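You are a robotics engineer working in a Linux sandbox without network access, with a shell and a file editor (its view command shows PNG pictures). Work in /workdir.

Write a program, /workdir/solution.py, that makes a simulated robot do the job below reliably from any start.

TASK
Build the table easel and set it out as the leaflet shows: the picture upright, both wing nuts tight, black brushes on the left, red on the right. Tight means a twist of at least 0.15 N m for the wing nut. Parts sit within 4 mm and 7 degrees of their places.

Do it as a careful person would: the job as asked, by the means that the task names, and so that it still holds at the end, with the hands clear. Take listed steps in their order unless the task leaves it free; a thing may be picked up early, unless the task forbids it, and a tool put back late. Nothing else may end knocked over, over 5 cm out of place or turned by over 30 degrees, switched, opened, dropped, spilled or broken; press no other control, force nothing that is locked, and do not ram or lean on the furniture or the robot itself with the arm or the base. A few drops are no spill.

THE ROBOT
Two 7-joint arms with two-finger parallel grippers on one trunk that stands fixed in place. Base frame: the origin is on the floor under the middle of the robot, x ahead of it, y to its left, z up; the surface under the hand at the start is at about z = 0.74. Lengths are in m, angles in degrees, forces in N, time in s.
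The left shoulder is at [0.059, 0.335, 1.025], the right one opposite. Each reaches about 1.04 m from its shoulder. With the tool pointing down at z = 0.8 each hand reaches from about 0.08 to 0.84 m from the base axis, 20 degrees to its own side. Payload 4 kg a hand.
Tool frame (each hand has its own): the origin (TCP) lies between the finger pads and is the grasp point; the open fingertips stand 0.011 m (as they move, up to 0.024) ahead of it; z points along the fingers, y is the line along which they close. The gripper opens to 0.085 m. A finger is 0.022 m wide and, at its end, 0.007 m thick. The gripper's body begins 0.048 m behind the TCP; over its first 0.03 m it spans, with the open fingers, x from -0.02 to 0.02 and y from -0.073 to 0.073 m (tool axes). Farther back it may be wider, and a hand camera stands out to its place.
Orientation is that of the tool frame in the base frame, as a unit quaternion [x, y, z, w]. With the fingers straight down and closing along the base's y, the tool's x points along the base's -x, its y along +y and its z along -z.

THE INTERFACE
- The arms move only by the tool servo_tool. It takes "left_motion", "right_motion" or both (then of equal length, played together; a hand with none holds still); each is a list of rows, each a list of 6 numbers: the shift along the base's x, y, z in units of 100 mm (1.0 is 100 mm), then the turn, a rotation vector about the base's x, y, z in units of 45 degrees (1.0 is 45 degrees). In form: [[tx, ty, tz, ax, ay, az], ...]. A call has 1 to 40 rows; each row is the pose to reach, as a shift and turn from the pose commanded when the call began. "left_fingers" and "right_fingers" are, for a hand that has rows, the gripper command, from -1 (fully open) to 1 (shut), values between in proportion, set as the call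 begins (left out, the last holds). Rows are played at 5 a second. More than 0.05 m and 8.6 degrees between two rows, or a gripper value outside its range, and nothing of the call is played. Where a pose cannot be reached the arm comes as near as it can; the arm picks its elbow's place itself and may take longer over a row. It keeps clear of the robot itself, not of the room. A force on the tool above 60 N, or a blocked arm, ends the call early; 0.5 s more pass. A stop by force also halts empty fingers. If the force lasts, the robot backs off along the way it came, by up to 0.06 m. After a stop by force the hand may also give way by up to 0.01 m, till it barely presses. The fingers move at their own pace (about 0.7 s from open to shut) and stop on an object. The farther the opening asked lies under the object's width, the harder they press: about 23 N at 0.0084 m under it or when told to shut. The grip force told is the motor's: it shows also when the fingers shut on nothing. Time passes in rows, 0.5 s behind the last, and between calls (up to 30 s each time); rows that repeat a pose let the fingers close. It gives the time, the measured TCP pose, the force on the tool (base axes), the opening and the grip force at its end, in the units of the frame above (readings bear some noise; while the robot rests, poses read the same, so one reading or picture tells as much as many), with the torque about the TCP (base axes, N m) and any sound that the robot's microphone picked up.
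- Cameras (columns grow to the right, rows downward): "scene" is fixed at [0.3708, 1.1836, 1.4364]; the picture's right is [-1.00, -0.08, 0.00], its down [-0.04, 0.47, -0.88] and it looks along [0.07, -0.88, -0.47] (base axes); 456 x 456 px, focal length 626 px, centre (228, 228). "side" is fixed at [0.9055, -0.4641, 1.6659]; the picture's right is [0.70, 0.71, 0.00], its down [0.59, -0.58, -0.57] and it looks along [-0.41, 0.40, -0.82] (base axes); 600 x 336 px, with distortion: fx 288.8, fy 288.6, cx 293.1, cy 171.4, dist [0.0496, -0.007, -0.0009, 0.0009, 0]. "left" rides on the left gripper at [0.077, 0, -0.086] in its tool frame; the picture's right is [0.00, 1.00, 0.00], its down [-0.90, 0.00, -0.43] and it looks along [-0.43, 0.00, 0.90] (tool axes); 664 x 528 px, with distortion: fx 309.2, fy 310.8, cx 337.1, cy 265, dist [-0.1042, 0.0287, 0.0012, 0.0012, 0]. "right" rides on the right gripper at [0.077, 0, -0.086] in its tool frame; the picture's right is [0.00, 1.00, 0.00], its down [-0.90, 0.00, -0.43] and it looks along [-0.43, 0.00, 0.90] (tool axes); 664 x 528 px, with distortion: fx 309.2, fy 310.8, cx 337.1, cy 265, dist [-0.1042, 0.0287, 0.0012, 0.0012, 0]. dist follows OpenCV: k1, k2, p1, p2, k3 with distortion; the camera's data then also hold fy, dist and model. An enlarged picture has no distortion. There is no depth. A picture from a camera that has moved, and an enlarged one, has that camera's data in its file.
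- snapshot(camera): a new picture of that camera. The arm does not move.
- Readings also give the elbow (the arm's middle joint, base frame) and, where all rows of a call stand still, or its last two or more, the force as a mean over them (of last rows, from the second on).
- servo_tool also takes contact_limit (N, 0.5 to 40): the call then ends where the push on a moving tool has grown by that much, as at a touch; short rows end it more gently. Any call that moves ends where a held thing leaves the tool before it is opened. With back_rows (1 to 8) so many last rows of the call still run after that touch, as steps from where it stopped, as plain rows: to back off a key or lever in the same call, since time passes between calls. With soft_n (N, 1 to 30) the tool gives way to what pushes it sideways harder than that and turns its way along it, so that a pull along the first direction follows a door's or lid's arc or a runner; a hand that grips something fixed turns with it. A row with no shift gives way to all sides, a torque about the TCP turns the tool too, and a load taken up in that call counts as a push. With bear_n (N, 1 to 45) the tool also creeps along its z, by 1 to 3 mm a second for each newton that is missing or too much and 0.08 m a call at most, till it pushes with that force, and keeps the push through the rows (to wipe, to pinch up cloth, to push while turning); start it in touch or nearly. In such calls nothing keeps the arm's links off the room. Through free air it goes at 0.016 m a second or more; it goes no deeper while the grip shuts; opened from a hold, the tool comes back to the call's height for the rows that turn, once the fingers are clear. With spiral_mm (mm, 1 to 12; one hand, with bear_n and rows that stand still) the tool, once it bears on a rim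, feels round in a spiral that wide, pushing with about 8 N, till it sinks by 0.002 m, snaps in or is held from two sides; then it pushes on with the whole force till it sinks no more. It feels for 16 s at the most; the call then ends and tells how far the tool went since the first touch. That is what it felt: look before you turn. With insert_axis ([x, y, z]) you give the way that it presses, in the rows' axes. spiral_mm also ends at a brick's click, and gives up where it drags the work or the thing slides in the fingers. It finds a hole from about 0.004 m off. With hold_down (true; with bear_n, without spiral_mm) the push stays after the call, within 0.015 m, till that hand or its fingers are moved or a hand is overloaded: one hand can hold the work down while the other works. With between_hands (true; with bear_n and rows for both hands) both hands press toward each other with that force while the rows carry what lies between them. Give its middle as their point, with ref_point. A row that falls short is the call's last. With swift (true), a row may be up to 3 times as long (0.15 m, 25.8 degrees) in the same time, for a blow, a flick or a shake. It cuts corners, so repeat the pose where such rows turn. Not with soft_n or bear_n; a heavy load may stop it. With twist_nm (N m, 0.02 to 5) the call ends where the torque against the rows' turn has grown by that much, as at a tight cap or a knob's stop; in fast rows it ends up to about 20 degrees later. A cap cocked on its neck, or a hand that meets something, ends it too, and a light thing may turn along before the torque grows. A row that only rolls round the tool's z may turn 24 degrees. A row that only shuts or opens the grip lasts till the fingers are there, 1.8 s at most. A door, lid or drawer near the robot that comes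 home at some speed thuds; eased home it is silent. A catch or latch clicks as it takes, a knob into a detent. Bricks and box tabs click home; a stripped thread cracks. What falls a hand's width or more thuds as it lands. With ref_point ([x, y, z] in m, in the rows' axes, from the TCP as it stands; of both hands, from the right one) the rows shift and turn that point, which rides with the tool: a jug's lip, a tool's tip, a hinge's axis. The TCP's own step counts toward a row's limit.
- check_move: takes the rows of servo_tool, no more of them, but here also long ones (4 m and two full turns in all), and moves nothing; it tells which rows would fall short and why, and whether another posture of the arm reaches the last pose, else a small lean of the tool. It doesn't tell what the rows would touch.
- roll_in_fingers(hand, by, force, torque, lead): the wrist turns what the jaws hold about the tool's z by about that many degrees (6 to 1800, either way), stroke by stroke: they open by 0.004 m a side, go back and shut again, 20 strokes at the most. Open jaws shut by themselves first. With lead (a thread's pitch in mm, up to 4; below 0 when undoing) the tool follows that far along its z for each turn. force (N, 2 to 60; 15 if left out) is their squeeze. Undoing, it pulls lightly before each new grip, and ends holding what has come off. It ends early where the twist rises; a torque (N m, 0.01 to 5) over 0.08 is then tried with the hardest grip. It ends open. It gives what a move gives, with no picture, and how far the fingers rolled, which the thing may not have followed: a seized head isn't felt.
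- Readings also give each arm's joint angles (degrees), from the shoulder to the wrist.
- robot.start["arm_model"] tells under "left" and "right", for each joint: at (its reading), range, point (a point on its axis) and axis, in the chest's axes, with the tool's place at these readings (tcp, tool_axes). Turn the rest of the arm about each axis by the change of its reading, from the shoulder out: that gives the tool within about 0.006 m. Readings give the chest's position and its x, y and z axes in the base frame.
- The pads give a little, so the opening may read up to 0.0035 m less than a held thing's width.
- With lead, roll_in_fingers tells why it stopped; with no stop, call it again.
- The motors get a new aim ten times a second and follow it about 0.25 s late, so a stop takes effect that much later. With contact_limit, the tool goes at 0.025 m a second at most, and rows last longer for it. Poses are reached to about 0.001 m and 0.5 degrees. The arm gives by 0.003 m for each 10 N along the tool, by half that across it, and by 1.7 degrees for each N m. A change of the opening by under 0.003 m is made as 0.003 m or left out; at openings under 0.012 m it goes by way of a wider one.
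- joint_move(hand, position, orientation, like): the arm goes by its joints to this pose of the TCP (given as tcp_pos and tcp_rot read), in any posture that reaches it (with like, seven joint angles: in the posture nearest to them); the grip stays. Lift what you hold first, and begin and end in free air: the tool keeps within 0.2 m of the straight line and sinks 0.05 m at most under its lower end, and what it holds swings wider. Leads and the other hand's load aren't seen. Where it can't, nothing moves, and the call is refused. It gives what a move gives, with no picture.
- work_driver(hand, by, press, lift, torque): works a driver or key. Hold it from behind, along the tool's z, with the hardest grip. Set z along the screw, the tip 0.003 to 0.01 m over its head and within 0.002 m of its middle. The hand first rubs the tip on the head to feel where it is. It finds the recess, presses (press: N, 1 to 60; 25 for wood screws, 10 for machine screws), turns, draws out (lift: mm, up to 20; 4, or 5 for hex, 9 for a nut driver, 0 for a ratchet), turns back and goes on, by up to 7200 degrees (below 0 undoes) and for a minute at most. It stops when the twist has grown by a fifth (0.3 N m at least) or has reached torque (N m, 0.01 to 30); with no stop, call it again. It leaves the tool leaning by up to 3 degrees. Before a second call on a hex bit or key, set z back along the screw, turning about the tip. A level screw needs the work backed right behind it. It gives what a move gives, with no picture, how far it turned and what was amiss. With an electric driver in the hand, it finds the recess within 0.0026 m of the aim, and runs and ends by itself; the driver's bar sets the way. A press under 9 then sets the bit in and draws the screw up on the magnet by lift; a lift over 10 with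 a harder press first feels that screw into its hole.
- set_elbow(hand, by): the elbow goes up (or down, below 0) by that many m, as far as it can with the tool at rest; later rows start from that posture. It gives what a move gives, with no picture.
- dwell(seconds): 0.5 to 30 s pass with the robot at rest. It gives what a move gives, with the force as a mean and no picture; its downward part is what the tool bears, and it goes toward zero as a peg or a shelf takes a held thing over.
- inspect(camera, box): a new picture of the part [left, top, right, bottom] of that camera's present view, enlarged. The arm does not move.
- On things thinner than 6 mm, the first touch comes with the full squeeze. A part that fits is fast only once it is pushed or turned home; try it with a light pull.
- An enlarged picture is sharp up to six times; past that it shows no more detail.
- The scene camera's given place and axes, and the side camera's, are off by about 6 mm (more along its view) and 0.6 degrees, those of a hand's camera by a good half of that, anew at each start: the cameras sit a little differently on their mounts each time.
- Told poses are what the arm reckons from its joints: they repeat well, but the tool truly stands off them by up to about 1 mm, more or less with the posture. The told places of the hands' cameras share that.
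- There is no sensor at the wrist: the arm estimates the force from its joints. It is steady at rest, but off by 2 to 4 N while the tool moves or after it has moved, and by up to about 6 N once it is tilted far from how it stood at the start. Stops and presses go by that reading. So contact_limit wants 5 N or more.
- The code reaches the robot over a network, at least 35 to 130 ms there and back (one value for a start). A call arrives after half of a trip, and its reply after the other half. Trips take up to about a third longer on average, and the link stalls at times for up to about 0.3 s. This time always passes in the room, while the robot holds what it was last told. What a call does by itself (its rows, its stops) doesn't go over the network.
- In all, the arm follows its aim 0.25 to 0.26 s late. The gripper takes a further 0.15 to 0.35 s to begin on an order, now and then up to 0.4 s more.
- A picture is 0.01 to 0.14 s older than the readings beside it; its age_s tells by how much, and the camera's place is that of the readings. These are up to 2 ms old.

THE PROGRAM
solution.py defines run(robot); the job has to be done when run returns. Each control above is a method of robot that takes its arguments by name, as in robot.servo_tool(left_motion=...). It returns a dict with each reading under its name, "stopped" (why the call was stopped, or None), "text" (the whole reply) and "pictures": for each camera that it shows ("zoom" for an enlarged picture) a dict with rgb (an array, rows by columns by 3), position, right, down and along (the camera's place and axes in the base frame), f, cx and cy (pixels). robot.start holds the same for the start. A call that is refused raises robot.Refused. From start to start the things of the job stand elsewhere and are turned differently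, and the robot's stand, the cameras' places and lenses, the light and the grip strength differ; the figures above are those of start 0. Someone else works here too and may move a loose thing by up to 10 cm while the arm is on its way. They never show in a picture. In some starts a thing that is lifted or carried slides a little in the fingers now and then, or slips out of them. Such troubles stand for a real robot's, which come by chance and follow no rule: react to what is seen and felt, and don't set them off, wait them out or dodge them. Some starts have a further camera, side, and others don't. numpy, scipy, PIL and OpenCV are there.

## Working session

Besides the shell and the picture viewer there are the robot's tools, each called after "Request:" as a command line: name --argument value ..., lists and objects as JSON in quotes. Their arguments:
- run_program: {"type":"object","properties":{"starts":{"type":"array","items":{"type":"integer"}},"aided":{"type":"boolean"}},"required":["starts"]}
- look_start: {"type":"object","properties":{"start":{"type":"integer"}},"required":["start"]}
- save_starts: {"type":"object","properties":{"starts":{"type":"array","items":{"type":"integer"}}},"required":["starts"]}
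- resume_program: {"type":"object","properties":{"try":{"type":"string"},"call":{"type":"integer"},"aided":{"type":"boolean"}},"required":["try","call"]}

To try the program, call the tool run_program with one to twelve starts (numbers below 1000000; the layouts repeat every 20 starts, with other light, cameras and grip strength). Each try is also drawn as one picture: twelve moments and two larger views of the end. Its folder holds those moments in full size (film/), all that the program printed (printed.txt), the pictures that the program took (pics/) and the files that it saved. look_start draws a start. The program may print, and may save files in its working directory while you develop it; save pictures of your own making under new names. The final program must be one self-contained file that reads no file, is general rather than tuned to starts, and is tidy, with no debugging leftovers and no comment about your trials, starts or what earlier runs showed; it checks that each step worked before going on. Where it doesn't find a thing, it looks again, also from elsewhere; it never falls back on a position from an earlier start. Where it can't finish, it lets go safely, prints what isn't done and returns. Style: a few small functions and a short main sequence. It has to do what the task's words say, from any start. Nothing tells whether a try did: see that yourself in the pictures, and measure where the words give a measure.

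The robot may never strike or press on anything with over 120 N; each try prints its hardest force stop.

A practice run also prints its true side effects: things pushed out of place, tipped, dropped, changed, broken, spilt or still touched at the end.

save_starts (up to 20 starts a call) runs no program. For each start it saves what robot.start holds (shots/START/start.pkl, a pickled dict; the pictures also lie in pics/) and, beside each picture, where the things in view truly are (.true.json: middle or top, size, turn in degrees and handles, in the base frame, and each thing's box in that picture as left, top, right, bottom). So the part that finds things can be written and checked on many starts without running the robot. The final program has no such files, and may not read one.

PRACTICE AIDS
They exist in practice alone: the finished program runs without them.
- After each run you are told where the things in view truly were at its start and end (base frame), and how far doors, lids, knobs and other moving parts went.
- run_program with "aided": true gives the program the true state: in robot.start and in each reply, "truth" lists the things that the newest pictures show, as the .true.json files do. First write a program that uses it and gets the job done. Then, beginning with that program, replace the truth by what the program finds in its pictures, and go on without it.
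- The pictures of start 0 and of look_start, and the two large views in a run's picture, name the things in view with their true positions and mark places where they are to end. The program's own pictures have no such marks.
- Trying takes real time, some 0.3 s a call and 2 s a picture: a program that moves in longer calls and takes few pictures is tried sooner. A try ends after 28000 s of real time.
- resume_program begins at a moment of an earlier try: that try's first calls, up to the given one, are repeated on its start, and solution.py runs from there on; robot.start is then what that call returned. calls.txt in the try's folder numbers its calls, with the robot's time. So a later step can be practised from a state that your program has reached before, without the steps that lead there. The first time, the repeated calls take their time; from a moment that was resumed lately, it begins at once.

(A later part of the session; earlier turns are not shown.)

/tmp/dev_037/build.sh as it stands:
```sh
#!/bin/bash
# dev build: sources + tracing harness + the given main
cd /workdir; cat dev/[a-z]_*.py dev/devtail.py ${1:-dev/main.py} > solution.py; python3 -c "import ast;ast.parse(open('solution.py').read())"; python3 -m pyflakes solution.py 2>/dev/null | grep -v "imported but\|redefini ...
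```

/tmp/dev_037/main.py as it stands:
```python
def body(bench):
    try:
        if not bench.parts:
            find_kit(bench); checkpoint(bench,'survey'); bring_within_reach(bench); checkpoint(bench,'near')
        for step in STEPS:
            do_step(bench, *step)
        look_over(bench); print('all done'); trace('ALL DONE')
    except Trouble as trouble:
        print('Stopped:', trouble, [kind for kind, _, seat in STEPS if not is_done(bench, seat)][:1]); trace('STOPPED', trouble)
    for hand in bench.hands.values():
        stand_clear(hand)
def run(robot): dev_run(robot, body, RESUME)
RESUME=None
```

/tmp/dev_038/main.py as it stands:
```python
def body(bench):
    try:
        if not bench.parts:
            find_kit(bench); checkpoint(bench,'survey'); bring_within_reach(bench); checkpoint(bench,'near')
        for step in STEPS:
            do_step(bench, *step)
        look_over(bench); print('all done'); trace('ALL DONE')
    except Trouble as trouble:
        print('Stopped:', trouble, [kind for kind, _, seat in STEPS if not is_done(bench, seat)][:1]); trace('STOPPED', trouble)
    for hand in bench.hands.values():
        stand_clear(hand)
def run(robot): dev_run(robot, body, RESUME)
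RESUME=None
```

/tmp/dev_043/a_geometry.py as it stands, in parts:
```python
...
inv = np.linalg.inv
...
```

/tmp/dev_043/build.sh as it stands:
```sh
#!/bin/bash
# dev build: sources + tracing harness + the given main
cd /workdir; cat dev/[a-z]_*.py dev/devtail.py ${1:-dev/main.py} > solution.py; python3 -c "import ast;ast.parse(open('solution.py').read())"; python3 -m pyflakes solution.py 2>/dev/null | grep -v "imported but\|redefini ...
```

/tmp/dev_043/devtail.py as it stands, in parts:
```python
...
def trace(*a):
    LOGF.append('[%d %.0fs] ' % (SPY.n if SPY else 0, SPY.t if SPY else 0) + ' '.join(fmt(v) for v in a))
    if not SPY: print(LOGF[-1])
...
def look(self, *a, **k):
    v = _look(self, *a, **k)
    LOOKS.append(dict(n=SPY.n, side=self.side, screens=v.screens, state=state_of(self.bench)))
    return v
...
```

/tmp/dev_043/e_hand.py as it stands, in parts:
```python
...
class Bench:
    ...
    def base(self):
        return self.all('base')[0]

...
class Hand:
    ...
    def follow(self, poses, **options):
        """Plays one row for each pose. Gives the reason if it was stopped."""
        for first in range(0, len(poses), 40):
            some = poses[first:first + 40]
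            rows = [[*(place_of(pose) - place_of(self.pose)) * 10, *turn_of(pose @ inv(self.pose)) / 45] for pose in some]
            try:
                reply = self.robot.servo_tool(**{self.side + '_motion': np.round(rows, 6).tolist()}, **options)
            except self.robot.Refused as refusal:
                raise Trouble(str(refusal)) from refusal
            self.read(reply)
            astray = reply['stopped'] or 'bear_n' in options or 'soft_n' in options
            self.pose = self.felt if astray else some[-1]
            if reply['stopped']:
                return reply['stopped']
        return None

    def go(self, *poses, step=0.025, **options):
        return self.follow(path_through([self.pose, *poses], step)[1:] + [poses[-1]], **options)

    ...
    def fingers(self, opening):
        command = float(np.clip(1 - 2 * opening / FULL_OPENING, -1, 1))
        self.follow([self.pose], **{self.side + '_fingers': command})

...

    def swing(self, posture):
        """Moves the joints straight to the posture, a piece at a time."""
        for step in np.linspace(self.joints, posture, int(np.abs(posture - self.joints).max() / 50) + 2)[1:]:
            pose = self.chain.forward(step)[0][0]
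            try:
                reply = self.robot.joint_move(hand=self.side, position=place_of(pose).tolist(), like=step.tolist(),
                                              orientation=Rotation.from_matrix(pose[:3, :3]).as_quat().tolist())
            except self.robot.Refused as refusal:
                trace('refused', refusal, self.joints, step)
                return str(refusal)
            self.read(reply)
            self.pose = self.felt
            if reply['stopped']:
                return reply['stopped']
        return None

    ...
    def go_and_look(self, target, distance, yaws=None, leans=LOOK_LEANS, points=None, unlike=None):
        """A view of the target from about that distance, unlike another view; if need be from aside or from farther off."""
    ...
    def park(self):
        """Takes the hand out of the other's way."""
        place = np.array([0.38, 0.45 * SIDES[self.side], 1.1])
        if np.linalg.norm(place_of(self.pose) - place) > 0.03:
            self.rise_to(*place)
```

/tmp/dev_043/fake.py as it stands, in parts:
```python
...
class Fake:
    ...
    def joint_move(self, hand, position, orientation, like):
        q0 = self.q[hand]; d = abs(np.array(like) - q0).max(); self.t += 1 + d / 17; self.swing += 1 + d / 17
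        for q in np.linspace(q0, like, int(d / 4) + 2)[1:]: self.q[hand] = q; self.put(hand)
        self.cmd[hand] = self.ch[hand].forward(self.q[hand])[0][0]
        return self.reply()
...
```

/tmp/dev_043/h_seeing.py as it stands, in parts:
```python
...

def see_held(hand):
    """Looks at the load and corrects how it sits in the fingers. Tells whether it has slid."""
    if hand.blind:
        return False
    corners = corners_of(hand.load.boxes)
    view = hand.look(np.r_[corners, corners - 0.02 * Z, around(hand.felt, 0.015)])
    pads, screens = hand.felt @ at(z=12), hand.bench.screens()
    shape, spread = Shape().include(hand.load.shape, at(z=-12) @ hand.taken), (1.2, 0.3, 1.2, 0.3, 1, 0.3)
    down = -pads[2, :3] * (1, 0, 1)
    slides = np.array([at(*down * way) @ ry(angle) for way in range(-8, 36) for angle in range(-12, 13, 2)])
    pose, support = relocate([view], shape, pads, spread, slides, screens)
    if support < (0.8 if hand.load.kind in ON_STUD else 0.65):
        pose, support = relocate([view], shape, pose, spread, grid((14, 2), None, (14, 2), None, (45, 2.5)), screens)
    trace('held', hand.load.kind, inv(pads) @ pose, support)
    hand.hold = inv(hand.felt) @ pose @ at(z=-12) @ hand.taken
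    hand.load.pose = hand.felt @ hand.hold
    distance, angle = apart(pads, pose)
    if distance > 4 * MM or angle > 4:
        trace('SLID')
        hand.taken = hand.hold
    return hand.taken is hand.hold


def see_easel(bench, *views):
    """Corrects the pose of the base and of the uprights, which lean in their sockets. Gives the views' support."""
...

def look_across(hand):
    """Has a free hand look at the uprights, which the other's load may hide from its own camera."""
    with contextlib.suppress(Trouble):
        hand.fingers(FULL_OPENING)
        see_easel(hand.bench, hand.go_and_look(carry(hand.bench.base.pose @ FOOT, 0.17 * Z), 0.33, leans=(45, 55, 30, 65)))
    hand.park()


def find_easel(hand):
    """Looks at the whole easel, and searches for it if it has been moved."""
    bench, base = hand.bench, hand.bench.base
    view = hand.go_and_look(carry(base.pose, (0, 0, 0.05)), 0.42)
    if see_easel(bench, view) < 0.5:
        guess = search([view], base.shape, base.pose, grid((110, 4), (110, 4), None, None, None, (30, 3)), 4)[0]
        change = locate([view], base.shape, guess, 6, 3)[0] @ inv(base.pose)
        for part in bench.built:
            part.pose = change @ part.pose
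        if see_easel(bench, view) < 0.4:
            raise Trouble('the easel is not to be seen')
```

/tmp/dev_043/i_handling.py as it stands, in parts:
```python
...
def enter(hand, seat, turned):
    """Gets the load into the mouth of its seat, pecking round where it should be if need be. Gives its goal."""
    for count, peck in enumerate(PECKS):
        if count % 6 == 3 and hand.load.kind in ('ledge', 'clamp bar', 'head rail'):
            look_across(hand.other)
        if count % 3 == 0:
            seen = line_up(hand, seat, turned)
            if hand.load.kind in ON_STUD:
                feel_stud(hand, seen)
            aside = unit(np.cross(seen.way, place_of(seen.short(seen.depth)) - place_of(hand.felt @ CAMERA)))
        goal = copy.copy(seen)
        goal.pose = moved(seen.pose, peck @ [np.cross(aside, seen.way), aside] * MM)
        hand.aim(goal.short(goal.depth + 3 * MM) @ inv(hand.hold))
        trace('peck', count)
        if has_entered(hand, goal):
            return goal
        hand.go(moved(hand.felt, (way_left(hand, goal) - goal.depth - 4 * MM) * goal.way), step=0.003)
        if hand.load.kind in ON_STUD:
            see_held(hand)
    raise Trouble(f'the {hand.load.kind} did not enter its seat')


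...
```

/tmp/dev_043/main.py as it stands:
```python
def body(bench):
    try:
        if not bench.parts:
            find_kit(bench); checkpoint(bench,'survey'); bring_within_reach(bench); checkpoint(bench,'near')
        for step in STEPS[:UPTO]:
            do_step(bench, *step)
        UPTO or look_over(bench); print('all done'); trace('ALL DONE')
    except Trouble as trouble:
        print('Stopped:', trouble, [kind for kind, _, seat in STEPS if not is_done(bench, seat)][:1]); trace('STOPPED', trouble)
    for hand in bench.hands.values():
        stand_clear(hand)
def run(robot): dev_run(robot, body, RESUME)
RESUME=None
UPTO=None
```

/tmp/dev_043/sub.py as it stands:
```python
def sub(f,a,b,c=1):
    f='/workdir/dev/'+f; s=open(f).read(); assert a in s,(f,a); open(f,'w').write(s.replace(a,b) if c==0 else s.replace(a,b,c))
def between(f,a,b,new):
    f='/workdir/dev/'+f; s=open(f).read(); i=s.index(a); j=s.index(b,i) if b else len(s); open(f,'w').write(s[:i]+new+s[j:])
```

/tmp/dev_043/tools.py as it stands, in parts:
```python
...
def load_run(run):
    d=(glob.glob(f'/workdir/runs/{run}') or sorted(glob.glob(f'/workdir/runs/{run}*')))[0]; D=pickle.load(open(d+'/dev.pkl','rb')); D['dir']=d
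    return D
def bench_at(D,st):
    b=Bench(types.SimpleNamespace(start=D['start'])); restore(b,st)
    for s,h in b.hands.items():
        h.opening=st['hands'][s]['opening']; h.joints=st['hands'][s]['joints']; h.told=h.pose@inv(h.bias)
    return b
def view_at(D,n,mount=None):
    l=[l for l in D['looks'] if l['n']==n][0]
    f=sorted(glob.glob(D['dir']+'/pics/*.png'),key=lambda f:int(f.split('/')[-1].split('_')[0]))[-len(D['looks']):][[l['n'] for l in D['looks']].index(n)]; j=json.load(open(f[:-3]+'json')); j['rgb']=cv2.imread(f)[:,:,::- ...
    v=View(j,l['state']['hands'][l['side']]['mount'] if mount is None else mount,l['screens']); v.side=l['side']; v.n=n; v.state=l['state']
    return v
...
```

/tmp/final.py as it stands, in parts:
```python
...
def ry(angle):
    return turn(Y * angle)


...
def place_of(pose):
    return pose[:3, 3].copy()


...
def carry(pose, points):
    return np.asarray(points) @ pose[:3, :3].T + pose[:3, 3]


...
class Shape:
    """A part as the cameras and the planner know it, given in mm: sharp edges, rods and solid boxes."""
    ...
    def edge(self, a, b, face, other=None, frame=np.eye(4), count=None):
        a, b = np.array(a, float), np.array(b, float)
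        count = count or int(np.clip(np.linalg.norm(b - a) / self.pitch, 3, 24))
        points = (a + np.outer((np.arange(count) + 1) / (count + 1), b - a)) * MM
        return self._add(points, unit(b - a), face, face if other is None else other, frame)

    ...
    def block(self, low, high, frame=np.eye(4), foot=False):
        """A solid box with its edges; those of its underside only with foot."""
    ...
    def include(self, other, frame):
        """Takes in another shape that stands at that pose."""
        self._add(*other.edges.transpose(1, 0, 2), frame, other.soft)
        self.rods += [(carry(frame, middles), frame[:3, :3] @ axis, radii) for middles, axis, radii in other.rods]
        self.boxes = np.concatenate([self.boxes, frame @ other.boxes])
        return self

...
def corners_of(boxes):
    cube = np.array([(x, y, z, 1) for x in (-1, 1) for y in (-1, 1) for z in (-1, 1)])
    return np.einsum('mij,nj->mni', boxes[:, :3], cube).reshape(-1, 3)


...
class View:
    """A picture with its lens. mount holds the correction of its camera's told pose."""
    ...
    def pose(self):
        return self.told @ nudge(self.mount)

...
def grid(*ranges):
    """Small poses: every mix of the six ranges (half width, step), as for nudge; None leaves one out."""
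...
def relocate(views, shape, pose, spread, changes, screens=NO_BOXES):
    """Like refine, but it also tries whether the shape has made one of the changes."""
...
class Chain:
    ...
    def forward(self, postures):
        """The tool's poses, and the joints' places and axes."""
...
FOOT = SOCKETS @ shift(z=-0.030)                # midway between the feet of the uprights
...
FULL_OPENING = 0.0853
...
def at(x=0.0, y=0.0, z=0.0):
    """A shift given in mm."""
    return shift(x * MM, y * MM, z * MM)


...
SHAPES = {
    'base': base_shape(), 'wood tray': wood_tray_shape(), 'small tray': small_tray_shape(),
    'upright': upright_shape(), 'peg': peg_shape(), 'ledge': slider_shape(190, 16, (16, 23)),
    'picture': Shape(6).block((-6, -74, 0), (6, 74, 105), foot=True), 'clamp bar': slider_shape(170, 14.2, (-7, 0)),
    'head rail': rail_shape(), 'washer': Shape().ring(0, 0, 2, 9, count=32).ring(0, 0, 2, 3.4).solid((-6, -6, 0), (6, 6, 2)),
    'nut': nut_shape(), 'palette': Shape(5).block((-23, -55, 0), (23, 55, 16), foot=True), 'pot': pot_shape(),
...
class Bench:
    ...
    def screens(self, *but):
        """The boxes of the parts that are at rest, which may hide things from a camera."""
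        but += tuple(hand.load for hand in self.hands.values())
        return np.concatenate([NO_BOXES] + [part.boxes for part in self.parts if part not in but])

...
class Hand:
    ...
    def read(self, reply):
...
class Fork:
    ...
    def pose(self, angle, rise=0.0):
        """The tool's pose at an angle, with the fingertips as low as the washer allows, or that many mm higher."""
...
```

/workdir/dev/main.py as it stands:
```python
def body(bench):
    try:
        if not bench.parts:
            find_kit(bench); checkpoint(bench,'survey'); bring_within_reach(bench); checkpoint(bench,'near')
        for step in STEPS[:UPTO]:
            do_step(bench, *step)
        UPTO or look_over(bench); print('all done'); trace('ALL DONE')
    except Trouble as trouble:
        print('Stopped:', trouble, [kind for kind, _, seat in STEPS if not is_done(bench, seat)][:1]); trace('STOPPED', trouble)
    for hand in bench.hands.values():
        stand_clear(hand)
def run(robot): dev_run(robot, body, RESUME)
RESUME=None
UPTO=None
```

View /tmp/a.png

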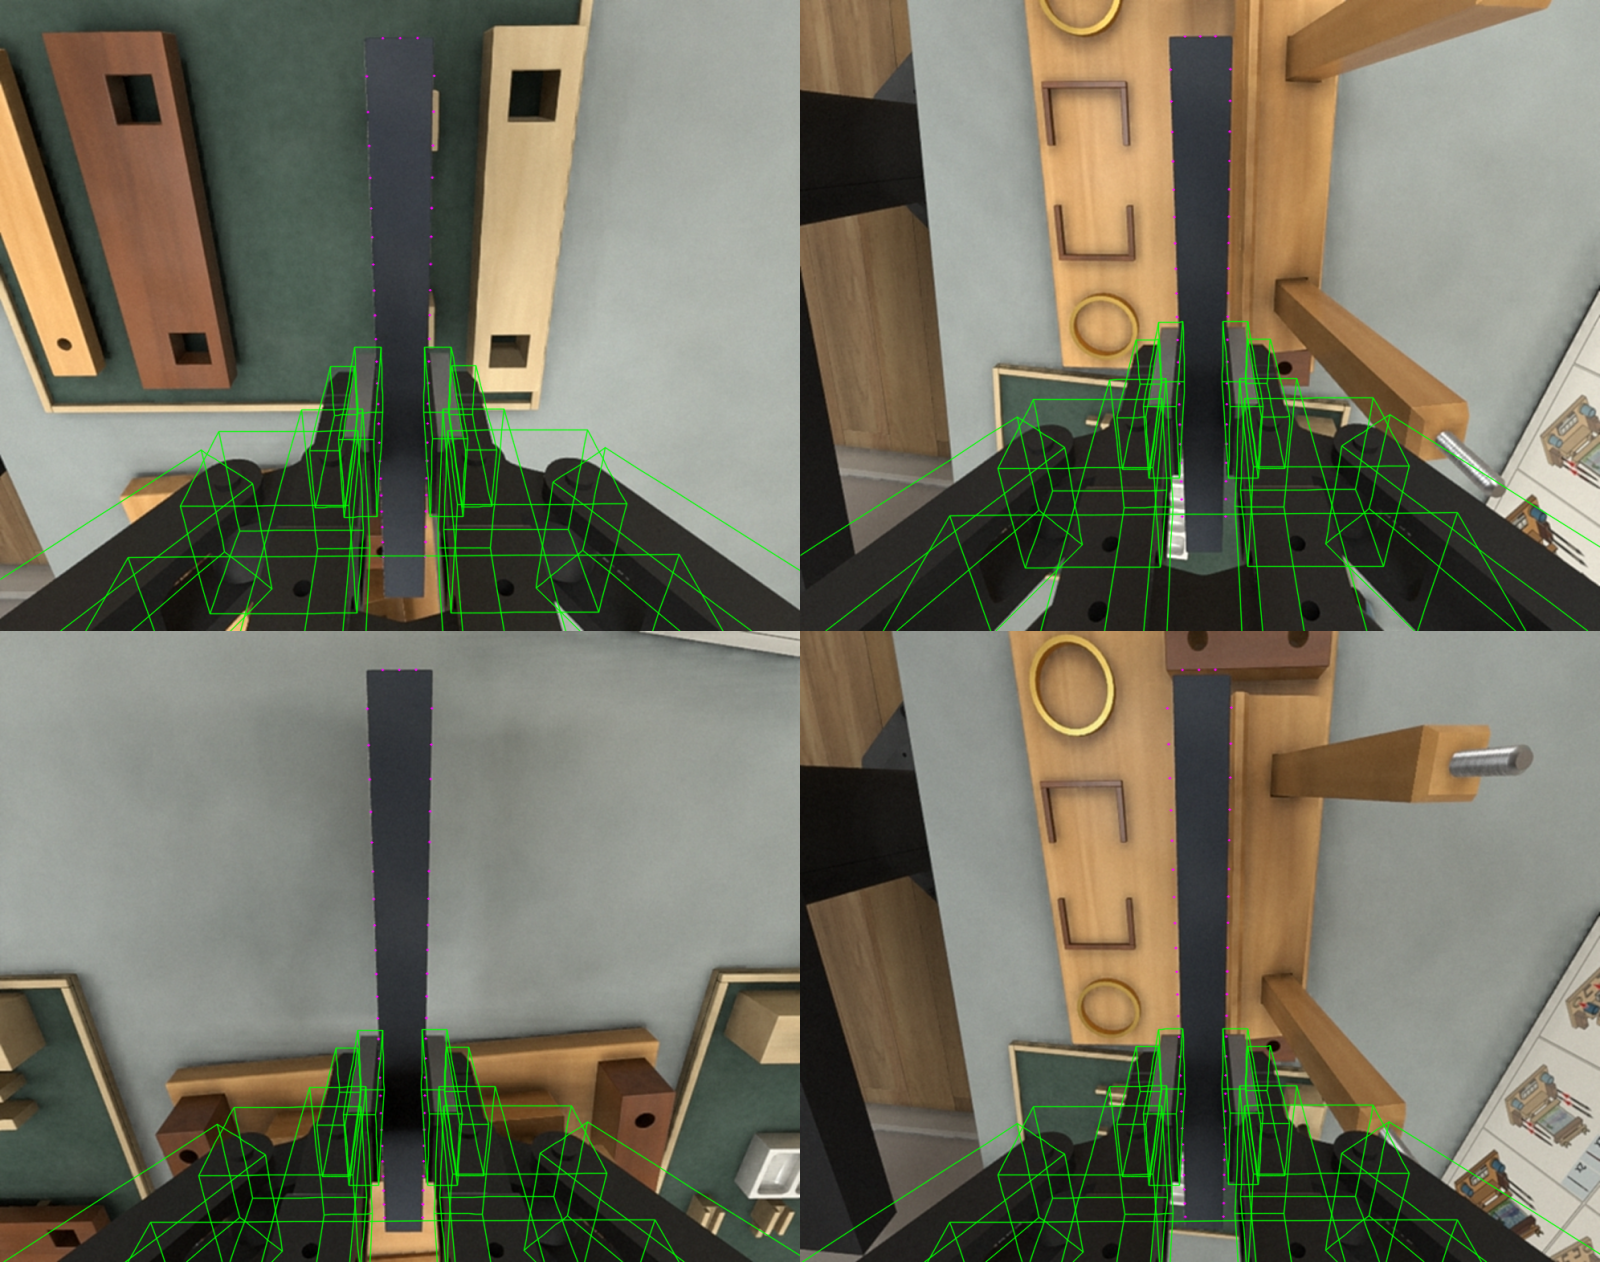

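```bash
cd /workdir; for r in 043_start143 036_start84 037_start118 038_start138; do grep -A3 "refused" runs/$r/log.txt | cut -c1-230; done; grep -n "^\[128[3-6] " runs/043_start150/log.txt | cut -c1-300; python3 - <<'EOF'
exec(open('/workdir/dev/tools.py').read())
D=load_run('043_start150'); print(D['start']['arm_model']['right']['range'])
EOF
cat dev/devtail.py | cut -c1-220 | head -70
```

```text
[585 1026s] refused it found no way there; nothing moved [-82.5  55.7 -66.7 130.2  27.   86.6  94.3] [-57.61  53.68 -21.46 130.92  12.39  85.05  86.14]
[585 1026s] short <175.7 -475.1 928.3|-157.0 78.4 14.1> <78.5 -409.3 900.8|-70.8 -103.4 7.4> [-82.5  55.7 -66.7 130.2  27.   86.6  94.3] [ 17.97  45.85 116.3  133.06 -32.02  79.57  64.44]
[596 1038s]   rectangle <274.0 -324.0 740.0|0.0 0.0 0.0> 0.122
[596 1038s]   rectangle <508.0 22.0 740.0|0.0 0.0 0.0> 0.095
[1141 1889s] refused it found no way there; nothing moved [-39.7  21.5 -27.8 118.2 137.7  -3.3  59.7] [ -7.55  29.88 -43.1  100.44 106.3   36.32  73.22]
[1141 1889s] short <522.5 80.4 1058.1|-2.0 139.0 0.6> <597.7 -432.0 959.8|-1.4 138.1 0.6> [-39.7  21.5 -27.8 118.2 137.7  -3.3  59.7] [ 24.6   38.26 -58.39  82.69  74.91  75.94  86.74]
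[1141 1889s] TROUBLE brush it found no way there; nothing moved
[1141 1889s] === checkpoint trouble
[1235 2257s] refused it found no way there; nothing moved [-13.6  20.3  -9.  117.  145.9  -1.6  39.4] [  7.71  32.37 -32.49  94.03 111.68  36.59  67.52]
[1235 2257s] short <563.2 132.2 1056.4|-7.0 138.5 2.3> <619.7 -373.2 959.0|0.9 138.4 -0.0> [-13.6  20.3  -9.  117.  145.9  -1.6  39.4] [ 29.03  44.43 -55.98  71.07  77.46  74.78  95.64]
[1235 2257s] TROUBLE brush it found no way there; nothing moved
[1235 2257s] === checkpoint trouble
[1404 2507s] refused it found no way there; nothing moved [-14.9  20.5 -10.4 117.5 123.9  -0.6  62.5] [ -3.46  23.88 -39.83  99.38  94.45  37.59  83.92]
[1404 2507s] short <522.0 13.1 1163.4|-8.0 138.6 2.2> <619.2 -371.9 958.3|-0.3 137.8 -0.5> [-14.9  20.5 -10.4 117.5 123.9  -0.6  62.5] [  7.98  27.25 -69.26  81.25  65.01  75.77 105.34]
[1404 2507s] TROUBLE brush it found no way there; nothing moved
[1404 2507s] === checkpoint trouble
--
[1405 2507s] refused it found no way there; nothing moved [-14.9  20.5 -10.4 117.5 123.9  -0.6  62.5] [-15.13  20.32 -40.82 103.02  80.6   23.32 107.34]
[1405 2507s] short <523.9 8.4 1163.4|-43.9 133.0 16.1> <618.8 -371.8 958.5|-0.3 137.8 -0.5> [-14.9  20.5 -10.4 117.5 123.9  -0.6  62.5] [-15.36  20.14 -71.23  88.53  37.29  47.24 152.18]
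[1405 2507s] TROUBLE brush it found no way there; nothing moved
[1405 2507s] === checkpoint trouble
925:[1283 2100s] gripped 11.6 10.4 [ 1.3 -0.4  0.6]
926:[1285 2102s] held brush <0.1 0.0 -0.2|-0.2 -0.4 0.2> 1
927:[1286 2106s] refused it found no way there; nothing moved [ 21.2  22.9  22.6 114.1 111.1  -6.5  62.7] [ 20.35  28.62 -19.41  90.22  85.08  29.03  98.01]
928:[1286 2106s] short <541.2 148.6 1173.3|-38.6 133.9 14.1> <645.9 -303.7 959.5|0.2 138.0 -0.1> [ 21.2  22.9  22.6 114.1 111.1  -6.5  62.7] [ 19.5   34.33 -61.42  66.33  59.06  64.57 133.32]
929:[1286 2106s] TROUBLE brush it found no way there; nothing moved
930:[1286 2106s] === checkpoint trouble
[[-175.0, 175.0], [-126.0, 126.0], [-175.0, 175.0], [2.0, 145.0], [-175.0, 175.0], [-117.0, 117.0], [-175.0, 175.0]]


import pickle, time, re, sys
np.set_printoptions(precision=2, suppress=True, linewidth=200)
def fmt(v):
    if isinstance(v, np.ndarray) and v.shape == (4, 4):
        return '<%s|%s>' % (' '.join('%.1f' % x for x in v[:3, 3] * 1000), ' '.join('%.1f' % x for x in turn_of(v)))
    if isinstance(v, (float, np.floating)): return '%.3g' % v
    return str(v)
class Spy:
    def __init__(self, robot):
        self.r = robot; self.n = 0; self.t = robot.start.get('time', 0); self.views = []
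        self.start = robot.start; self.Refused = robot.Refused; self.last = robot.start
    def odd(self, name, text):
        text = text.replace('the force on the tool changed by as much as was asked', 'TOUCH').replace("; the commanded pose now lies on the row's line, as far along as the tool got", '')
        trace('  *', name, text[:400])
    def __getattr__(self, name):
        def call(**kw):
            r = getattr(self.r, name)(**kw); self.n += 1; self.t = r.get('time', self.t)
            if 'time' in r: self.last = r
            if self.n > 2700 or time.time() - T0 > 9000: raise RuntimeError('dev guard')
            odd = [l for l in r.get('text', '').split('\n') if l.strip() and not re.match(r'(time|left_|right_|chest|head pan|picture|Picture|\w+ joints allow)', l.strip())]
            if odd and name not in ('snapshot', 'inspect'): self.odd(name, ' / '.join(odd))
            return r
        return call
SPY = None
T0 = time.time()
LOGF = []
STIFF = []
def trace(*a):
    LOGF.append('[%d %.0fs] ' % (SPY.n if SPY else 0, SPY.t if SPY else 0) + ' '.join(fmt(v) for v in a))
    if not SPY: print(LOGF[-1])
SLIM = {}
def slim(a):
    if a.ndim not in SLIM or abs(len(SLIM[a.ndim]) - len(a)) > 0.05 * len(a): SLIM[a.ndim] = np.float16(a) if a.ndim == 1 else np.float32(a)
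    return SLIM[a.ndim]
def state_of(bench, full=False):
    return dict(lost=[{k: v for k, v in vars(p).items() if k != 'shape'} for p in bench.lost], parts=[{k: v for k, v in vars(p).items() if k != 'shape'} for p in bench.parts], clutter=bench.clutter, strays=slim(bench.str
                hands={s: dict(mount=h.mount.copy(), bias=h.bias, pose=h.pose, hold=h.hold, taken=h.taken, width=h.width, opening=h.opening, joints=h.joints,
                               load=bench.parts.index(h.load) if h.load else None) for s, h in bench.hands.items()})
def restore(bench, st):
    bench.parts = []
    for d in st['parts']:
        p = Part(d['kind'], d['pose']); vars(p).update(d); bench.parts.append(p); p.pose = p.pose.copy(); p.pose[:3, :3] = Rotation.from_matrix(p.pose[:3, :3]).as_matrix()
    bench.clutter = st['clutter']; bench.lost = []
    for d in st.get('lost', []):
        p = Part(d['kind'], d['pose']); vars(p).update(d); bench.lost.append(p)
    for p, d in zip(bench.parts, st['parts']):
        if 'fast' not in d: p.fast = p.seat is not None
    if st.get('strays') is not None: bench.strays = st['strays'].astype(float); bench.gaps = st['gaps'] if 'gaps' in st else bench.distances(bench.strays)
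    for s, d in st['hands'].items():
        h = bench.hands[s]; h.mount[:] = d['mount']; h.bias, h.pose, h.hold = d['bias'], d['pose'], d['hold']
        h.taken = d.get('taken'); h.width = d.get('width', 0)
        h.load = bench.parts[d['load']] if d['load'] is not None else None
STATES = {}
LOOKS = []
_look = Hand.look
def look(self, *a, **k):
    v = _look(self, *a, **k)
    LOOKS.append(dict(n=SPY.n, side=self.side, screens=v.screens, state=state_of(self.bench)))
    return v
Hand.look = look
def checkpoint(bench, name):
    STATES[SPY.n] = state_of(bench, True); trace('=== checkpoint', name)
def dev_run(robot, body, resume=None):
    global SPY
    SPY = Spy(robot)
    if resume:
        old = pickle.load(open('/workdir/runs/%s/dev.pkl' % resume[0], 'rb'))
        SPY.start = {**old['start'], **{k: v for k, v in robot.start.items() if k != 'pictures'}}
```

```bash
cd /workdir; grep -c "held picture" runs/03[678]*/log.txt runs/043*/log.txt | tr '\n' ' ' | sed 's/runs\///g; s/\/log.txt//g'; echo; for f in runs/03[678]*/log.txt runs/043*/log.txt; do grep -B1 "SLID" $f | grep "held picture" | sed "s#^#$f #" | cut -c6-150; done; sed -n 1,50p dev/d_parts.py
```

```text
036_start80:4 036_start81:4 036_start82:4 036_start83:0 036_start84:4 036_start85:4 036_start86:4 036_start87:4 036_start89:4 036_start90:4 036_start96:4 036_start97:4 037_start102:12 037_start103:4 037_start106:4 037_start109:4 037_start111:4 037_start112:4 037_start114:4 037_start116:4 037_start117:4 037_start118:4 037_start80:4 038_start108:4 038_start121:1 038_start124:4 038_start125:4 038_start127:4 038_start128:4 038_start130:4 038_start131:4 038_start133:4 038_start135:4 038_start138:4 038_start139:4 043_start140:60 043_start141:4 043_start142:8 043_start143:4 043_start144:4 043_start145:4 043_start146:4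 043_start147:4 043_start148:4 043_start149:4 043_start150:4 043_start151:4 
037_start102/log.txt [413 671s] held picture <1.2 -0.2 -2.7|-0.1 -8.7 0.1> 0.59
037_start102/log.txt [434 707s] held picture <-3.9 0.1 12.4|0.0 4.2 0.0> 0.93
043_start140/log.txt [376 598s] held picture <0.2 0.0 -6.2|0.0 -7.7 -0.0> 0.86
043_start140/log.txt [763 1143s] held picture <0.7 0.0 3.8|-0.0 -4.6 0.1> 0.961


# ----------------------------------------------------------------------------------------------
# The kit, in mm. Each part's frame has x away from the robot, y to the left and z up as it is laid out.
# ----------------------------------------------------------------------------------------------
TABLE = 0.74
SIDES = {'right': -1, 'left': 1}
SOCKETS = shift(0.0572, 0, 0.055) @ ry(11)      # the top of the leaning block, in the base's frame
FOOT = SOCKETS @ shift(z=-0.030)                # midway between the feet of the uprights
STUD = shift(z=0.226)                           # the tip of an upright's screw
CAMERA = shift(0.077, 0, -0.086) @ turn([-19.93, -19.93, 88.4])
FULL_OPENING = 0.0853
TIPS = [0, 1, 5, 6]                             # which of the gripper's boxes are the fingers' ends


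def at(x=0.0, y=0.0, z=0.0):
    """A shift given in mm."""
    return shift(x * MM, y * MM, z * MM)


def base_shape():
    shape = Shape(8).block((-100, -150, 0), (100, 150, 18.4)).block((-21, -85, -40), (21, 85, 0), SOCKETS)
    for side in (-1, 1):
        shape.square(0, 60 * side, 0, 18.6, SOCKETS)
        shape.block((0, 128.2 * side - 14, 18), (90, 128.2 * side + 14, 53.6))
        shape.ring(18, 128.2 * side, 53.6, 5.4, count=12).ring(72, 128.2 * side, 53.6, 5.4, count=12)
        shape.ring(-62.2, 112.2 * side, 27.8, 22.7).ring(-62.2, 112.2 * side, 27.8, 26)
        for yaw in range(0, 360, 45):
            shape.solid((23.5, -9, 18), (24.5, 9, 27.5), at(-62.2, 112.2 * side) @ rz(yaw))
        for low, high in (((24, 20), (28, 56)), ((-28, 20), (-24, 56)), ((-28, 56), (28, 60))):
            shape.block((*low, 18.4), (*high, 24), at(-64.2) @ rz(90 - 90 * side), foot=True)
    return shape


def tray_shape(front, holder_x, holder_size):
    shape = Shape(10).solid((front, -115, 0), (front + 300, 115, 6))
    for inset in (0, 5):
        x0, x1, y = front + inset, front + 300 - inset, 115 - inset
        shape.outline([(x0, -y, 9.6), (x1, -y, 9.6), (x1, y, 9.6), (x0, y, 9.6)])
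    for x in (front, front + 295):
        shape.solid((x, -115, 0), (x + 5, 115, 10))
    for y in (-115, 110):
        shape.solid((front, y, 0), (front + 300, y + 5, 10))
    width, length, height = holder_size
    return shape.block((holder_x - width / 2, -length / 2, 6), (holder_x + width / 2, length / 2, height))


def wood_tray_shape():
    shape = tray_shape(-165, 108, (32.8, 168, 32.5))
    for x in (40, 62):
```

```bash
cd /workdir; cat > /tmp/pic_collect.py <<'EOF'
exec(open('/workdir/dev/tools.py').read())
import re
out=[]
for d in sorted(glob.glob('/workdir/runs/03[678]_*')+glob.glob('/workdir/runs/043_*')):
    if not os.path.exists(d+'/dev.pkl'): continue
    ns=[int(re.match(r'\[(\d+)',l).group(1)) for l in open(d+'/log.txt') if 'held picture' in l]
    if not ns: continue
    D=load_run(os.path.basename(d)); first=None
    ns=ns[:4]+([756,761,763,765] if '140' in d else [])
    for n in ns:
        try: v=view_at(D,n)
        except Exception as e: continue
        b=bench_at(D,v.state); h=b.hands[v.side]
        if not h.load: continue
        if first is None or n==756: first=h.taken
        out.append(dict(name=os.path.basename(d)+':%d'%n,view=v,felt=h.load.pose@inv(h.hold),taken=first,screens=b.screens()))
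        v.state=None
print(len(out)); pickle.dump([{**o,'view':vars(o['view'])} for o in out],open('/tmp/picviews.pkl','wb'))
EOF
python3 /tmp/pic_collect.py; ls -la /tmp/picviews.pkl; grep -n -A60 "^class Shape" dev/a_geometry.py
```

```text
185
-rw-r--r-- 1 agent agent 968491013 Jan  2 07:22 /tmp/picviews.pkl
111:class Shape:
112-    """A part as the cameras and the planner know it, given in mm: sharp edges, rods and solid boxes."""
113-
114-    def __init__(self, pitch=4.0):
115-        self.pitch = pitch
116-        self.edges = np.zeros((0, 4, 3))    # point, tangent, and the normals of the two faces that meet there
117-        self.soft = np.zeros(0, bool)       # rounded edges, which show only as an outline
118-        self.rods = []
119-        self.boxes = NO_BOXES
120-
121-    def edge(self, a, b, face, other=None, frame=np.eye(4), count=None):
122-        a, b = np.array(a, float), np.array(b, float)
123-        count = count or int(np.clip(np.linalg.norm(b - a) / self.pitch, 3, 24))
124-        points = (a + np.outer((np.arange(count) + 1) / (count + 1), b - a)) * MM
125-        return self._add(points, unit(b - a), face, face if other is None else other, frame)
126-
127-    def outline(self, corners, face=Z, frame=np.eye(4), count=None):
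128-        for a, b in zip(corners, list(corners[1:]) + [corners[0]]):
129-            self.edge(a, b, face, frame=frame, count=count)
130-        return self
131-
132-    def square(self, x, y, z, side, frame=np.eye(4)):
133-        h = side / 2
134-        corners = [(x - h, y - h, z), (x + h, y - h, z), (x + h, y + h, z), (x - h, y + h, z)]
135-        return self.outline(corners, frame=frame, count=7)
136-
137-    def ring(self, x, y, z, radius, face=Z, frame=np.eye(4), count=20, wall=False, soft=False):
138-        angle = (np.arange(count) + 0.5) * 2 * np.pi / count
139-        out = np.c_[np.cos(angle), np.sin(angle), 0 * angle]
140-        face = out if face is None else face
141-        return self._add((out * radius + (x, y, z)) * MM, np.cross(Z, out), face, out if wall or soft else face, frame, soft)
142-
143-    def rod(self, a, b, radius, end_radius=None, count=10):
144-        steps = (np.arange(count) + 0.5) / count
145-        a, b = np.array(a, float), np.array(b, float)
146-        radii = radius + steps * ((end_radius or radius) - radius)
147-        self.rods.append(((a + np.outer(steps, b - a)) * MM, unit(b - a), radii * MM))
148-        return self
149-
150-    def solid(self, low, high, frame=np.eye(4)):
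151-        low, high = np.array(low, float) * MM, np.array(high, float) * MM
152-        self.boxes = np.concatenate([self.boxes, [frame @ shift(*(low + high) / 2) @ np.diag([*(high - low) / 2, 1])]])
153-        return self
154-
155-    def block(self, low, high, frame=np.eye(4), foot=False):
156-        """A solid box with its edges; those of its underside only with foot."""
157-        ends = np.array([low, high], float)
158-        for along in range(3):
159-            i, j = (along + 1) % 3, (along + 2) % 3
160-            for side_i, side_j in ((0, 0), (0, 1), (1, 0), (1, 1)):
161-                a = ends[0].copy()
162-                a[i], a[j] = ends[side_i, i], ends[side_j, j]
163-                b = a.copy()
164-                b[along] = ends[1, along]
165-                if foot or b[2] > ends[0, 2]:
166-                    faces = np.eye(3)[i] * (2 * side_i - 1), np.eye(3)[j] * (2 * side_j - 1)
167-                    self.edge(a, b, *faces, frame=frame)
168-        return self.solid(low, high, frame)
169-
170-    def include(self, other, frame):
171-        """Takes in another shape that stands at that pose."""
```

```bash
cd /workdir; cat > /tmp/pic_test.py <<'EOF'
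exec(open('/workdir/dev/tools.py').read())
O=pickle.load(open('/tmp/picviews.pkl','rb'))
def mk(d):
    v=View.__new__(View); vars(v).update(d); return v
def held(o,taken,shape0,palm):
    v=mk(o['view'])
    if palm: v.screens=np.delete(v.screens,10,axis=0)
    pads=o['felt']@at(z=12); shape,spread=Shape().include(shape0,at(z=-12)@taken),(1.2,0.3,1.2,0.3,1,0.3)
    down=-pads[2,:3]*(1,0,1)
    slides=np.array([at(*down*way)@ry(a) for way in range(-8,36) for a in range(-12,13,2)])
    pose,s=relocate([v],shape,pads,spread,slides,o['screens'])
    if s<0.65: pose,s=relocate([v],shape,pose,spread,grid((14,2),None,(14,2),None,(45,2.5)),o['screens'])
    return inv(o['felt'])@pose@at(z=-12)@taken,s
old=SHAPES['picture']
def dense(n):
    s=Shape(6).block((-6,-74,0),(6,74,105),foot=True)
    for y in (-74,74): s.edge((-6,y,105),(6,y,105),Z,np.sign(y)*Y,count=n)
    return s
V={'old':(old,False),'palm':(old,True),'dense7':(dense(7),True)}
rng=np.random.default_rng(0); C=corners_of(old.boxes)
sel=O[int(sys.argv[1])::2]
for slide in (0,1):
    E={k:[] for k in V}
    for o in sel:
        true=o['taken']
        ch=at(z=12)@at(rng.uniform(-2,2),0,-rng.uniform(3,14))@ry(rng.uniform(-8,8))@at(z=-12) if slide else np.eye(4)
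        for k,(s,p) in V.items():
            est,sup=held(o,ch@true,s,p); E[k].append((np.abs(carry(est,C)-carry(true,C))[:,2].max()*1000,o['name'],sup))
    for k in V:
        e=np.array([x[0] for x in E[k]]); print(slide,k,'med %.1f p90 %.1f >4: %d >8: %d of %d'%(np.median(e),np.percentile(e,90),(e>4).sum(),(e>8).sum(),len(e)),[(x[1][4:],round(x[0]),round(x[2],2)) for x in E[k] if x[0]>4][:6] if not slide or k!='old' else '')
EOF
timeout 560 python3 /tmp/pic_test.py 0 > /tmp/p0.txt 2>&1; cat /tmp/p0.txt | sed 's/np.float64//g' | cut -c1-330
```

```text
0 old med 0.7 p90 1.2 >4: 0 >8: 0 of 93 []
0 palm med 0.8 p90 1.6 >4: 5 >8: 2 of 93 [('start116:416', 6, (0.93)), ('start124:417', 5, (0.98)), ('start124:431', 6, (0.96)), ('start127:366', 11, (0.87)), ('start142:407', 14, (0.89))]
0 dense7 med 0.8 p90 6.9 >4: 14 >8: 8 of 93 [('start87:379', 7, (0.91)), ('start87:387', 7, (0.85)), ('start89:365', 14, (0.85)), ('start96:373', 17, (0.81)), ('start96:381', 17, (0.82)), ('start102:405', 13, (0.88))]
1 old med 7.8 p90 18.7 >4: 72 >8: 46 of 93 
1 palm med 6.6 p90 17.2 >4: 64 >8: 38 of 93 [('start80:387', 15, (0.85)), ('start81:355', 10, (0.6)), ('start81:363', 22, (0.78)), ('start82:421', 7, (0.81)), ('start82:429', 7, (0.86)), ('start84:365', 6, (0.79))]
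1 dense7 med 8.6 p90 19.7 >4: 73 >8: 48 of 93 [('start80:387', 15, (0.89)), ('start80:395', 8, (0.84)), ('start81:355', 11, (0.81)), ('start81:363', 22, (0.78)), ('start82:421', 7, (0.88)), ('start82:429', 14, (0.7))]
```

```bash
cd /workdir; rm /tmp/picviews.pkl; cat > /tmp/ed.py <<'EOF'
exec(open('dev/sub.py').read())
sub('h_seeing.py','''def see_held(hand):
    """Looks at the load and corrects how it sits in the fingers. Tells whether it has slid."""
    if hand.blind:
        return False
    corners = corners_of(hand.load.boxes)
    view = hand.look(''','''def see_held(hand, view=None):
    """Looks at the load and corrects how it sits in the fingers. Tells whether it has slid."""
    if hand.blind:
        return False
    corners = corners_of(hand.load.boxes)
    view = view or hand.look(''')
between('h_seeing.py','def look_across(hand):','def find_easel(','''def look_across(hand, holder):
    """Has a free hand look at what the holder cannot see: the face of the picture, or the uprights under a slat."""
    with contextlib.suppress(Trouble):
        hand.fingers(FULL_OPENING)
        view = hand.go_and_look(carry(hand.bench.base.pose @ FOOT, 0.17 * Z), 0.33, leans=(45, 55, 30, 65))
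        if holder.load.kind == 'picture':
            see_held(holder, view)
            holder.taken = holder.hold
        else:
            see_easel(hand.bench, view)
    hand.park()


''')
sub('i_handling.py','''        if count % 6 == 3 and hand.load.kind in ('ledge', 'clamp bar', 'head rail'):
            look_across(hand.other)
''','''        if count % 6 == {'picture': 1, 'ledge': 3, 'clamp bar': 3, 'head rail': 3}.get(hand.load.kind):
            look_across(hand.other, hand)
''')
between('e_hand.py','    def swing(self, posture):','            self.read(reply)\n            self.pose = self.felt\n            if reply','''    def swing(self, posture):
        """Moves the joints straight to the posture, a piece at a time. Of a piece that is refused, it servoes half."""
        for step in np.linspace(self.joints, posture, int(np.abs(posture - self.joints).max() / 50) + 2)[1:]:
            poses = self.chain.forward(np.linspace(self.joints, step, 7))[0]
            try:
                reply = self.robot.joint_move(hand=self.side, position=place_of(poses[-1]).tolist(), like=step.tolist(),
                                              orientation=Rotation.from_matrix(poses[-1][:3, :3]).as_quat().tolist())
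            except self.robot.Refused as refusal:
                trace('refused', refusal, self.joints, step)
                return self.go(*poses[1:4]) or str(refusal)
''')
EOF
python3 /tmp/ed.py; sed -n '/def swing/,/def travel_to_easiest/p' dev/e_hand.py; grep -n "look_across" dev/*.py | cut -c1-120; sed -i "s/^RESUME=.*/RESUME=('043_start140',380)/; s/^UPTO=.*/UPTO=6/" dev/main.py; bash dev/build.sh; sed -n '70,90p' dev/devtail.py | cut -c1-200; sed -n 380,381p runs/043_start140/calls.txt
```

```text
    def swing(self, posture):
        """Moves the joints straight to the posture, a piece at a time. Of a piece that is refused, it servoes half."""
        for step in np.linspace(self.joints, posture, int(np.abs(posture - self.joints).max() / 50) + 2)[1:]:
            poses = self.chain.forward(np.linspace(self.joints, step, 7))[0]
            try:
                reply = self.robot.joint_move(hand=self.side, position=place_of(poses[-1]).tolist(), like=step.tolist(),
                                              orientation=Rotation.from_matrix(poses[-1][:3, :3]).as_quat().tolist())
            except self.robot.Refused as refusal:
                trace('refused', refusal, self.joints, step)
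                return self.go(*poses[1:4]) or str(refusal)
            self.read(reply)
            self.pose = self.felt
            if reply['stopped']:
                return reply['stopped']
        return None

    def travel_to_easiest(self, goals, flaw=lambda goal: 0):
dev/h_seeing.py:157:def look_across(hand, holder):
dev/i_handling.py:220:            look_across(hand.other, hand)
        SPY.start = {**old['start'], **{k: v for k, v in robot.start.items() if k != 'pictures'}}
        SPY.start['pictures'] = old['start']['pictures']; SPY.start['arm_model'] = old['start']['arm_model']; SPY.n = resume[1]
        STATES.update({k: v for k, v in old['states'].items() if k <= resume[1]})
    t0 = time.time()
    try:
        bench = Bench(SPY)
        if resume: restore(bench, old['states'][resume[-1]]); STATES[resume[1]] = old['states'][resume[-1]]
        body(bench)
    except Exception:
        import traceback; e = traceback.format_exc(); trace('EXC', ' < '.join(re.findall(r'line (\d+, in \w+)', e)[::-1][:6]), e.strip().split('\n')[-1]); print(LOGF[-1][-300:])
    trace('real', time.time() - t0, 'cpu', time.process_time()); print(LOGF[-1])
    open('log.txt', 'w').write('\n'.join(LOGF) + '\n')
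    pickle.dump(dict(start=SPY.start, states=STATES, looks=LOOKS, stiff=STIFF), open('dev.pkl', 'wb'))
380 604.4 s servo_tool
381 605.4 s servo_tool
```

Request:
resume_program --try "043_start140" --call 380

```text
start 140: the program ran to its end; ended at 663 s after 40 calls; force stops 0; side effects: none; picture: runs/044_start140/film.png
truly, at the start (base frame, m): easel base middle [0.531, 0.049, 0.77], turned -86.0 degrees; easel upright middle [0.656, 0.425, 0.859], turned -89.0 degrees; ledge peg middle [0.484, -0.165, 0.761], turned -90.0 degrees; steel washer middle [0.48, -0.265, 0.756], turned -90.0 degrees; blue water pot middle [0.358, -0.309, 0.761], turned 43.0 degrees; easel upright middle [0.657, 0.305, 0.859], turned -89.0 degrees; ledge peg middle [0.484, -0.215, 0.761], turned -90.0 degrees; steel washer middle [0.48, -0.315, 0.756], turned -90.0 degrees; blue water pot middle [0.731, -0.359, 0.761], turned 106.0 degrees; easel ledge middle [0.549, 0.364, 0.757], turned -89.0 degrees; painted landscape block middle [0.604, 0.364, 0.798], turned -89.0 degrees; easel clamp bar middle [0.484, 0.363, 0.758], turned -89.0 degrees; easel head rail middle [0.421, 0.362, 0.758], turned -89.0 degrees; four well china palette middle [0.541, -0.24, 0.754], turned -90.0 degrees; black mop paintbrush middle [0.658, -0.165, 0.83], turned -90.0 degrees; black mop paintbrush middle [0.658, -0.265, 0.83], turned -90.0 degrees
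truly, at the end (base frame, m): easel base middle [0.534, 0.047, 0.77], turned -85.0 degrees; easel upright middle [0.614, -0.006, 0.875], turned -85.0 degrees; ledge peg middle [0.586, 0.112, 0.815], turned -95.0 degrees; steel washer middle [0.48, -0.265, 0.756], turned -90.0 degrees; blue water pot middle [0.358, -0.309, 0.761], turned 43.0 degrees; easel upright middle [0.603, 0.114, 0.875], turned -85.0 degrees; ledge peg middle [0.597, -0.007, 0.815], turned -89.0 degrees; steel washer middle [0.48, -0.315, 0.756], turned -90.0 degrees; blue water pot middle [0.731, -0.359, 0.761], turned 106.0 degrees; easel ledge middle [0.593, 0.053, 0.833], turned -85.0 degrees; painted landscape block middle [0.596, 0.053, 0.891], turned -85.0 degrees; easel clamp bar middle [0.484, 0.363, 0.758], turned -89.0 degrees; easel head rail middle [0.421, 0.362, 0.758], turned -89.0 degrees; four well china palette middle [0.541, -0.24, 0.754], turned -90.0 degrees; black mop paintbrush middle [0.658, -0.165, 0.83], turned -90.0 degrees; black mop paintbrush middle [0.658, -0.265, 0.83], turned -90.0 degrees
all done
[420 663s] real 71.5 cpu 4.57
```

```bash
cd /workdir; grep -v "creep\|TOUCH" runs/044_start140/log.txt | cut -c1-160 | head -50; sed -i "s/^RESUME=.*/RESUME=('043_start150',1286)/; s/^UPTO=.*/UPTO=None/" dev/main.py; bash dev/build.sh; sed -n 1284,1289p runs/043_start150/calls.txt
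```

```text
[381 604s] held picture <-0.1 0.1 0.1|0.0 0.2 -0.1> 0.814
[381 604s] plan picture 0.376 2 left <-0.1 -11.0 102.4|-123.6 -123.3 -8.1> <-0.1 0.0 0.9|0.0 -9.0 0.0>
[383 607s] held picture <-0.1 0.1 -0.1|0.0 0.2 -0.0> 0.814
[384 607s]   group base 6 inf <0.2 0.2 0.0|0.1 -0.1 -0.0> 0.692
[384 607s]   group base 6 inf <0.0 0.0 0.0|0.0 -0.0 0.0> 0.693
[384 607s]   upright <0.0 0.1 -0.1|-0.2 1.1 -0.2> 0.819
[384 607s]   upright <0.0 -0.0 -0.0|0.0 1.3 0.1> 0.792
[385 609s] === checkpoint hover picture
[387 610s] aside [-30.09 -32.53 -14.33]
[389 611s] held picture <-0.2 0.1 0.0|0.0 0.2 -0.0> 0.744
[390 611s]   group base 6 inf <-0.2 0.1 0.3|0.1 0.0 -0.0> 0.692
[390 611s]   group base 6 inf <0.0 -0.0 0.1|0.0 -0.0 0.0> 0.698
[390 611s]   upright <-0.0 0.1 -0.1|-0.2 1.1 -0.1> 0.89
[390 611s]   upright <-0.0 -0.1 -0.1|-0.1 1.2 0.2> 0.867
[390 611s]   group base 6 0.085 <0.1 0.1 0.1|0.0 -0.0 -0.1> 0.565
[392 615s] lined <-0.0 0.3 0.3|-0.1 0.0 -0.3>
[393 616s] peck 0
[396 623s] feed 12.3 <-0.4 0.6 12.3|-0.0 0.3 -0.1>
[397 623s] held picture <0.0 -0.1 -0.2|-0.1 0.0 0.3> 0.814
[404 633s] held picture <0.1 -0.0 6.6|0.1 7.6 0.0> 0.842
[404 633s] SLID
[408 639s] peck 1
[409 644s] feed 0.514 <1.0 0.5 0.6|0.4 -0.5 0.2>
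[410 644s] held picture <0.6 0.0 0.3|0.0 0.1 0.2> 0.979
[411 646s] feed -1.76 <0.5 0.6 -1.7|0.2 0.0 0.0>
[419 660s]   group base 7 inf <0.2 -0.5 -0.7|-0.0 -0.0 -0.2> 0.728
[419 660s]   upright <0.1 0.4 -0.3|-0.2 1.1 0.2> 0.805
[419 660s]   upright <0.0 0.0 0.0|-0.1 1.2 0.2> 0.78
[419 660s] seated2 picture <1.5 -0.6 0.7|-0.2 -0.8 -0.1> 0.701
[419 660s] === checkpoint done picture
[419 660s] ALL DONE
[420 663s] real 71.5 cpu 4.57
1284 2102.5 s servo_tool
1285 2102.6 s snapshot
1286 2106.2 s servo_tool
1287 2106.3 s snapshot
1288 2107.6 s snapshot
1289 2110.8 s snapshot
```

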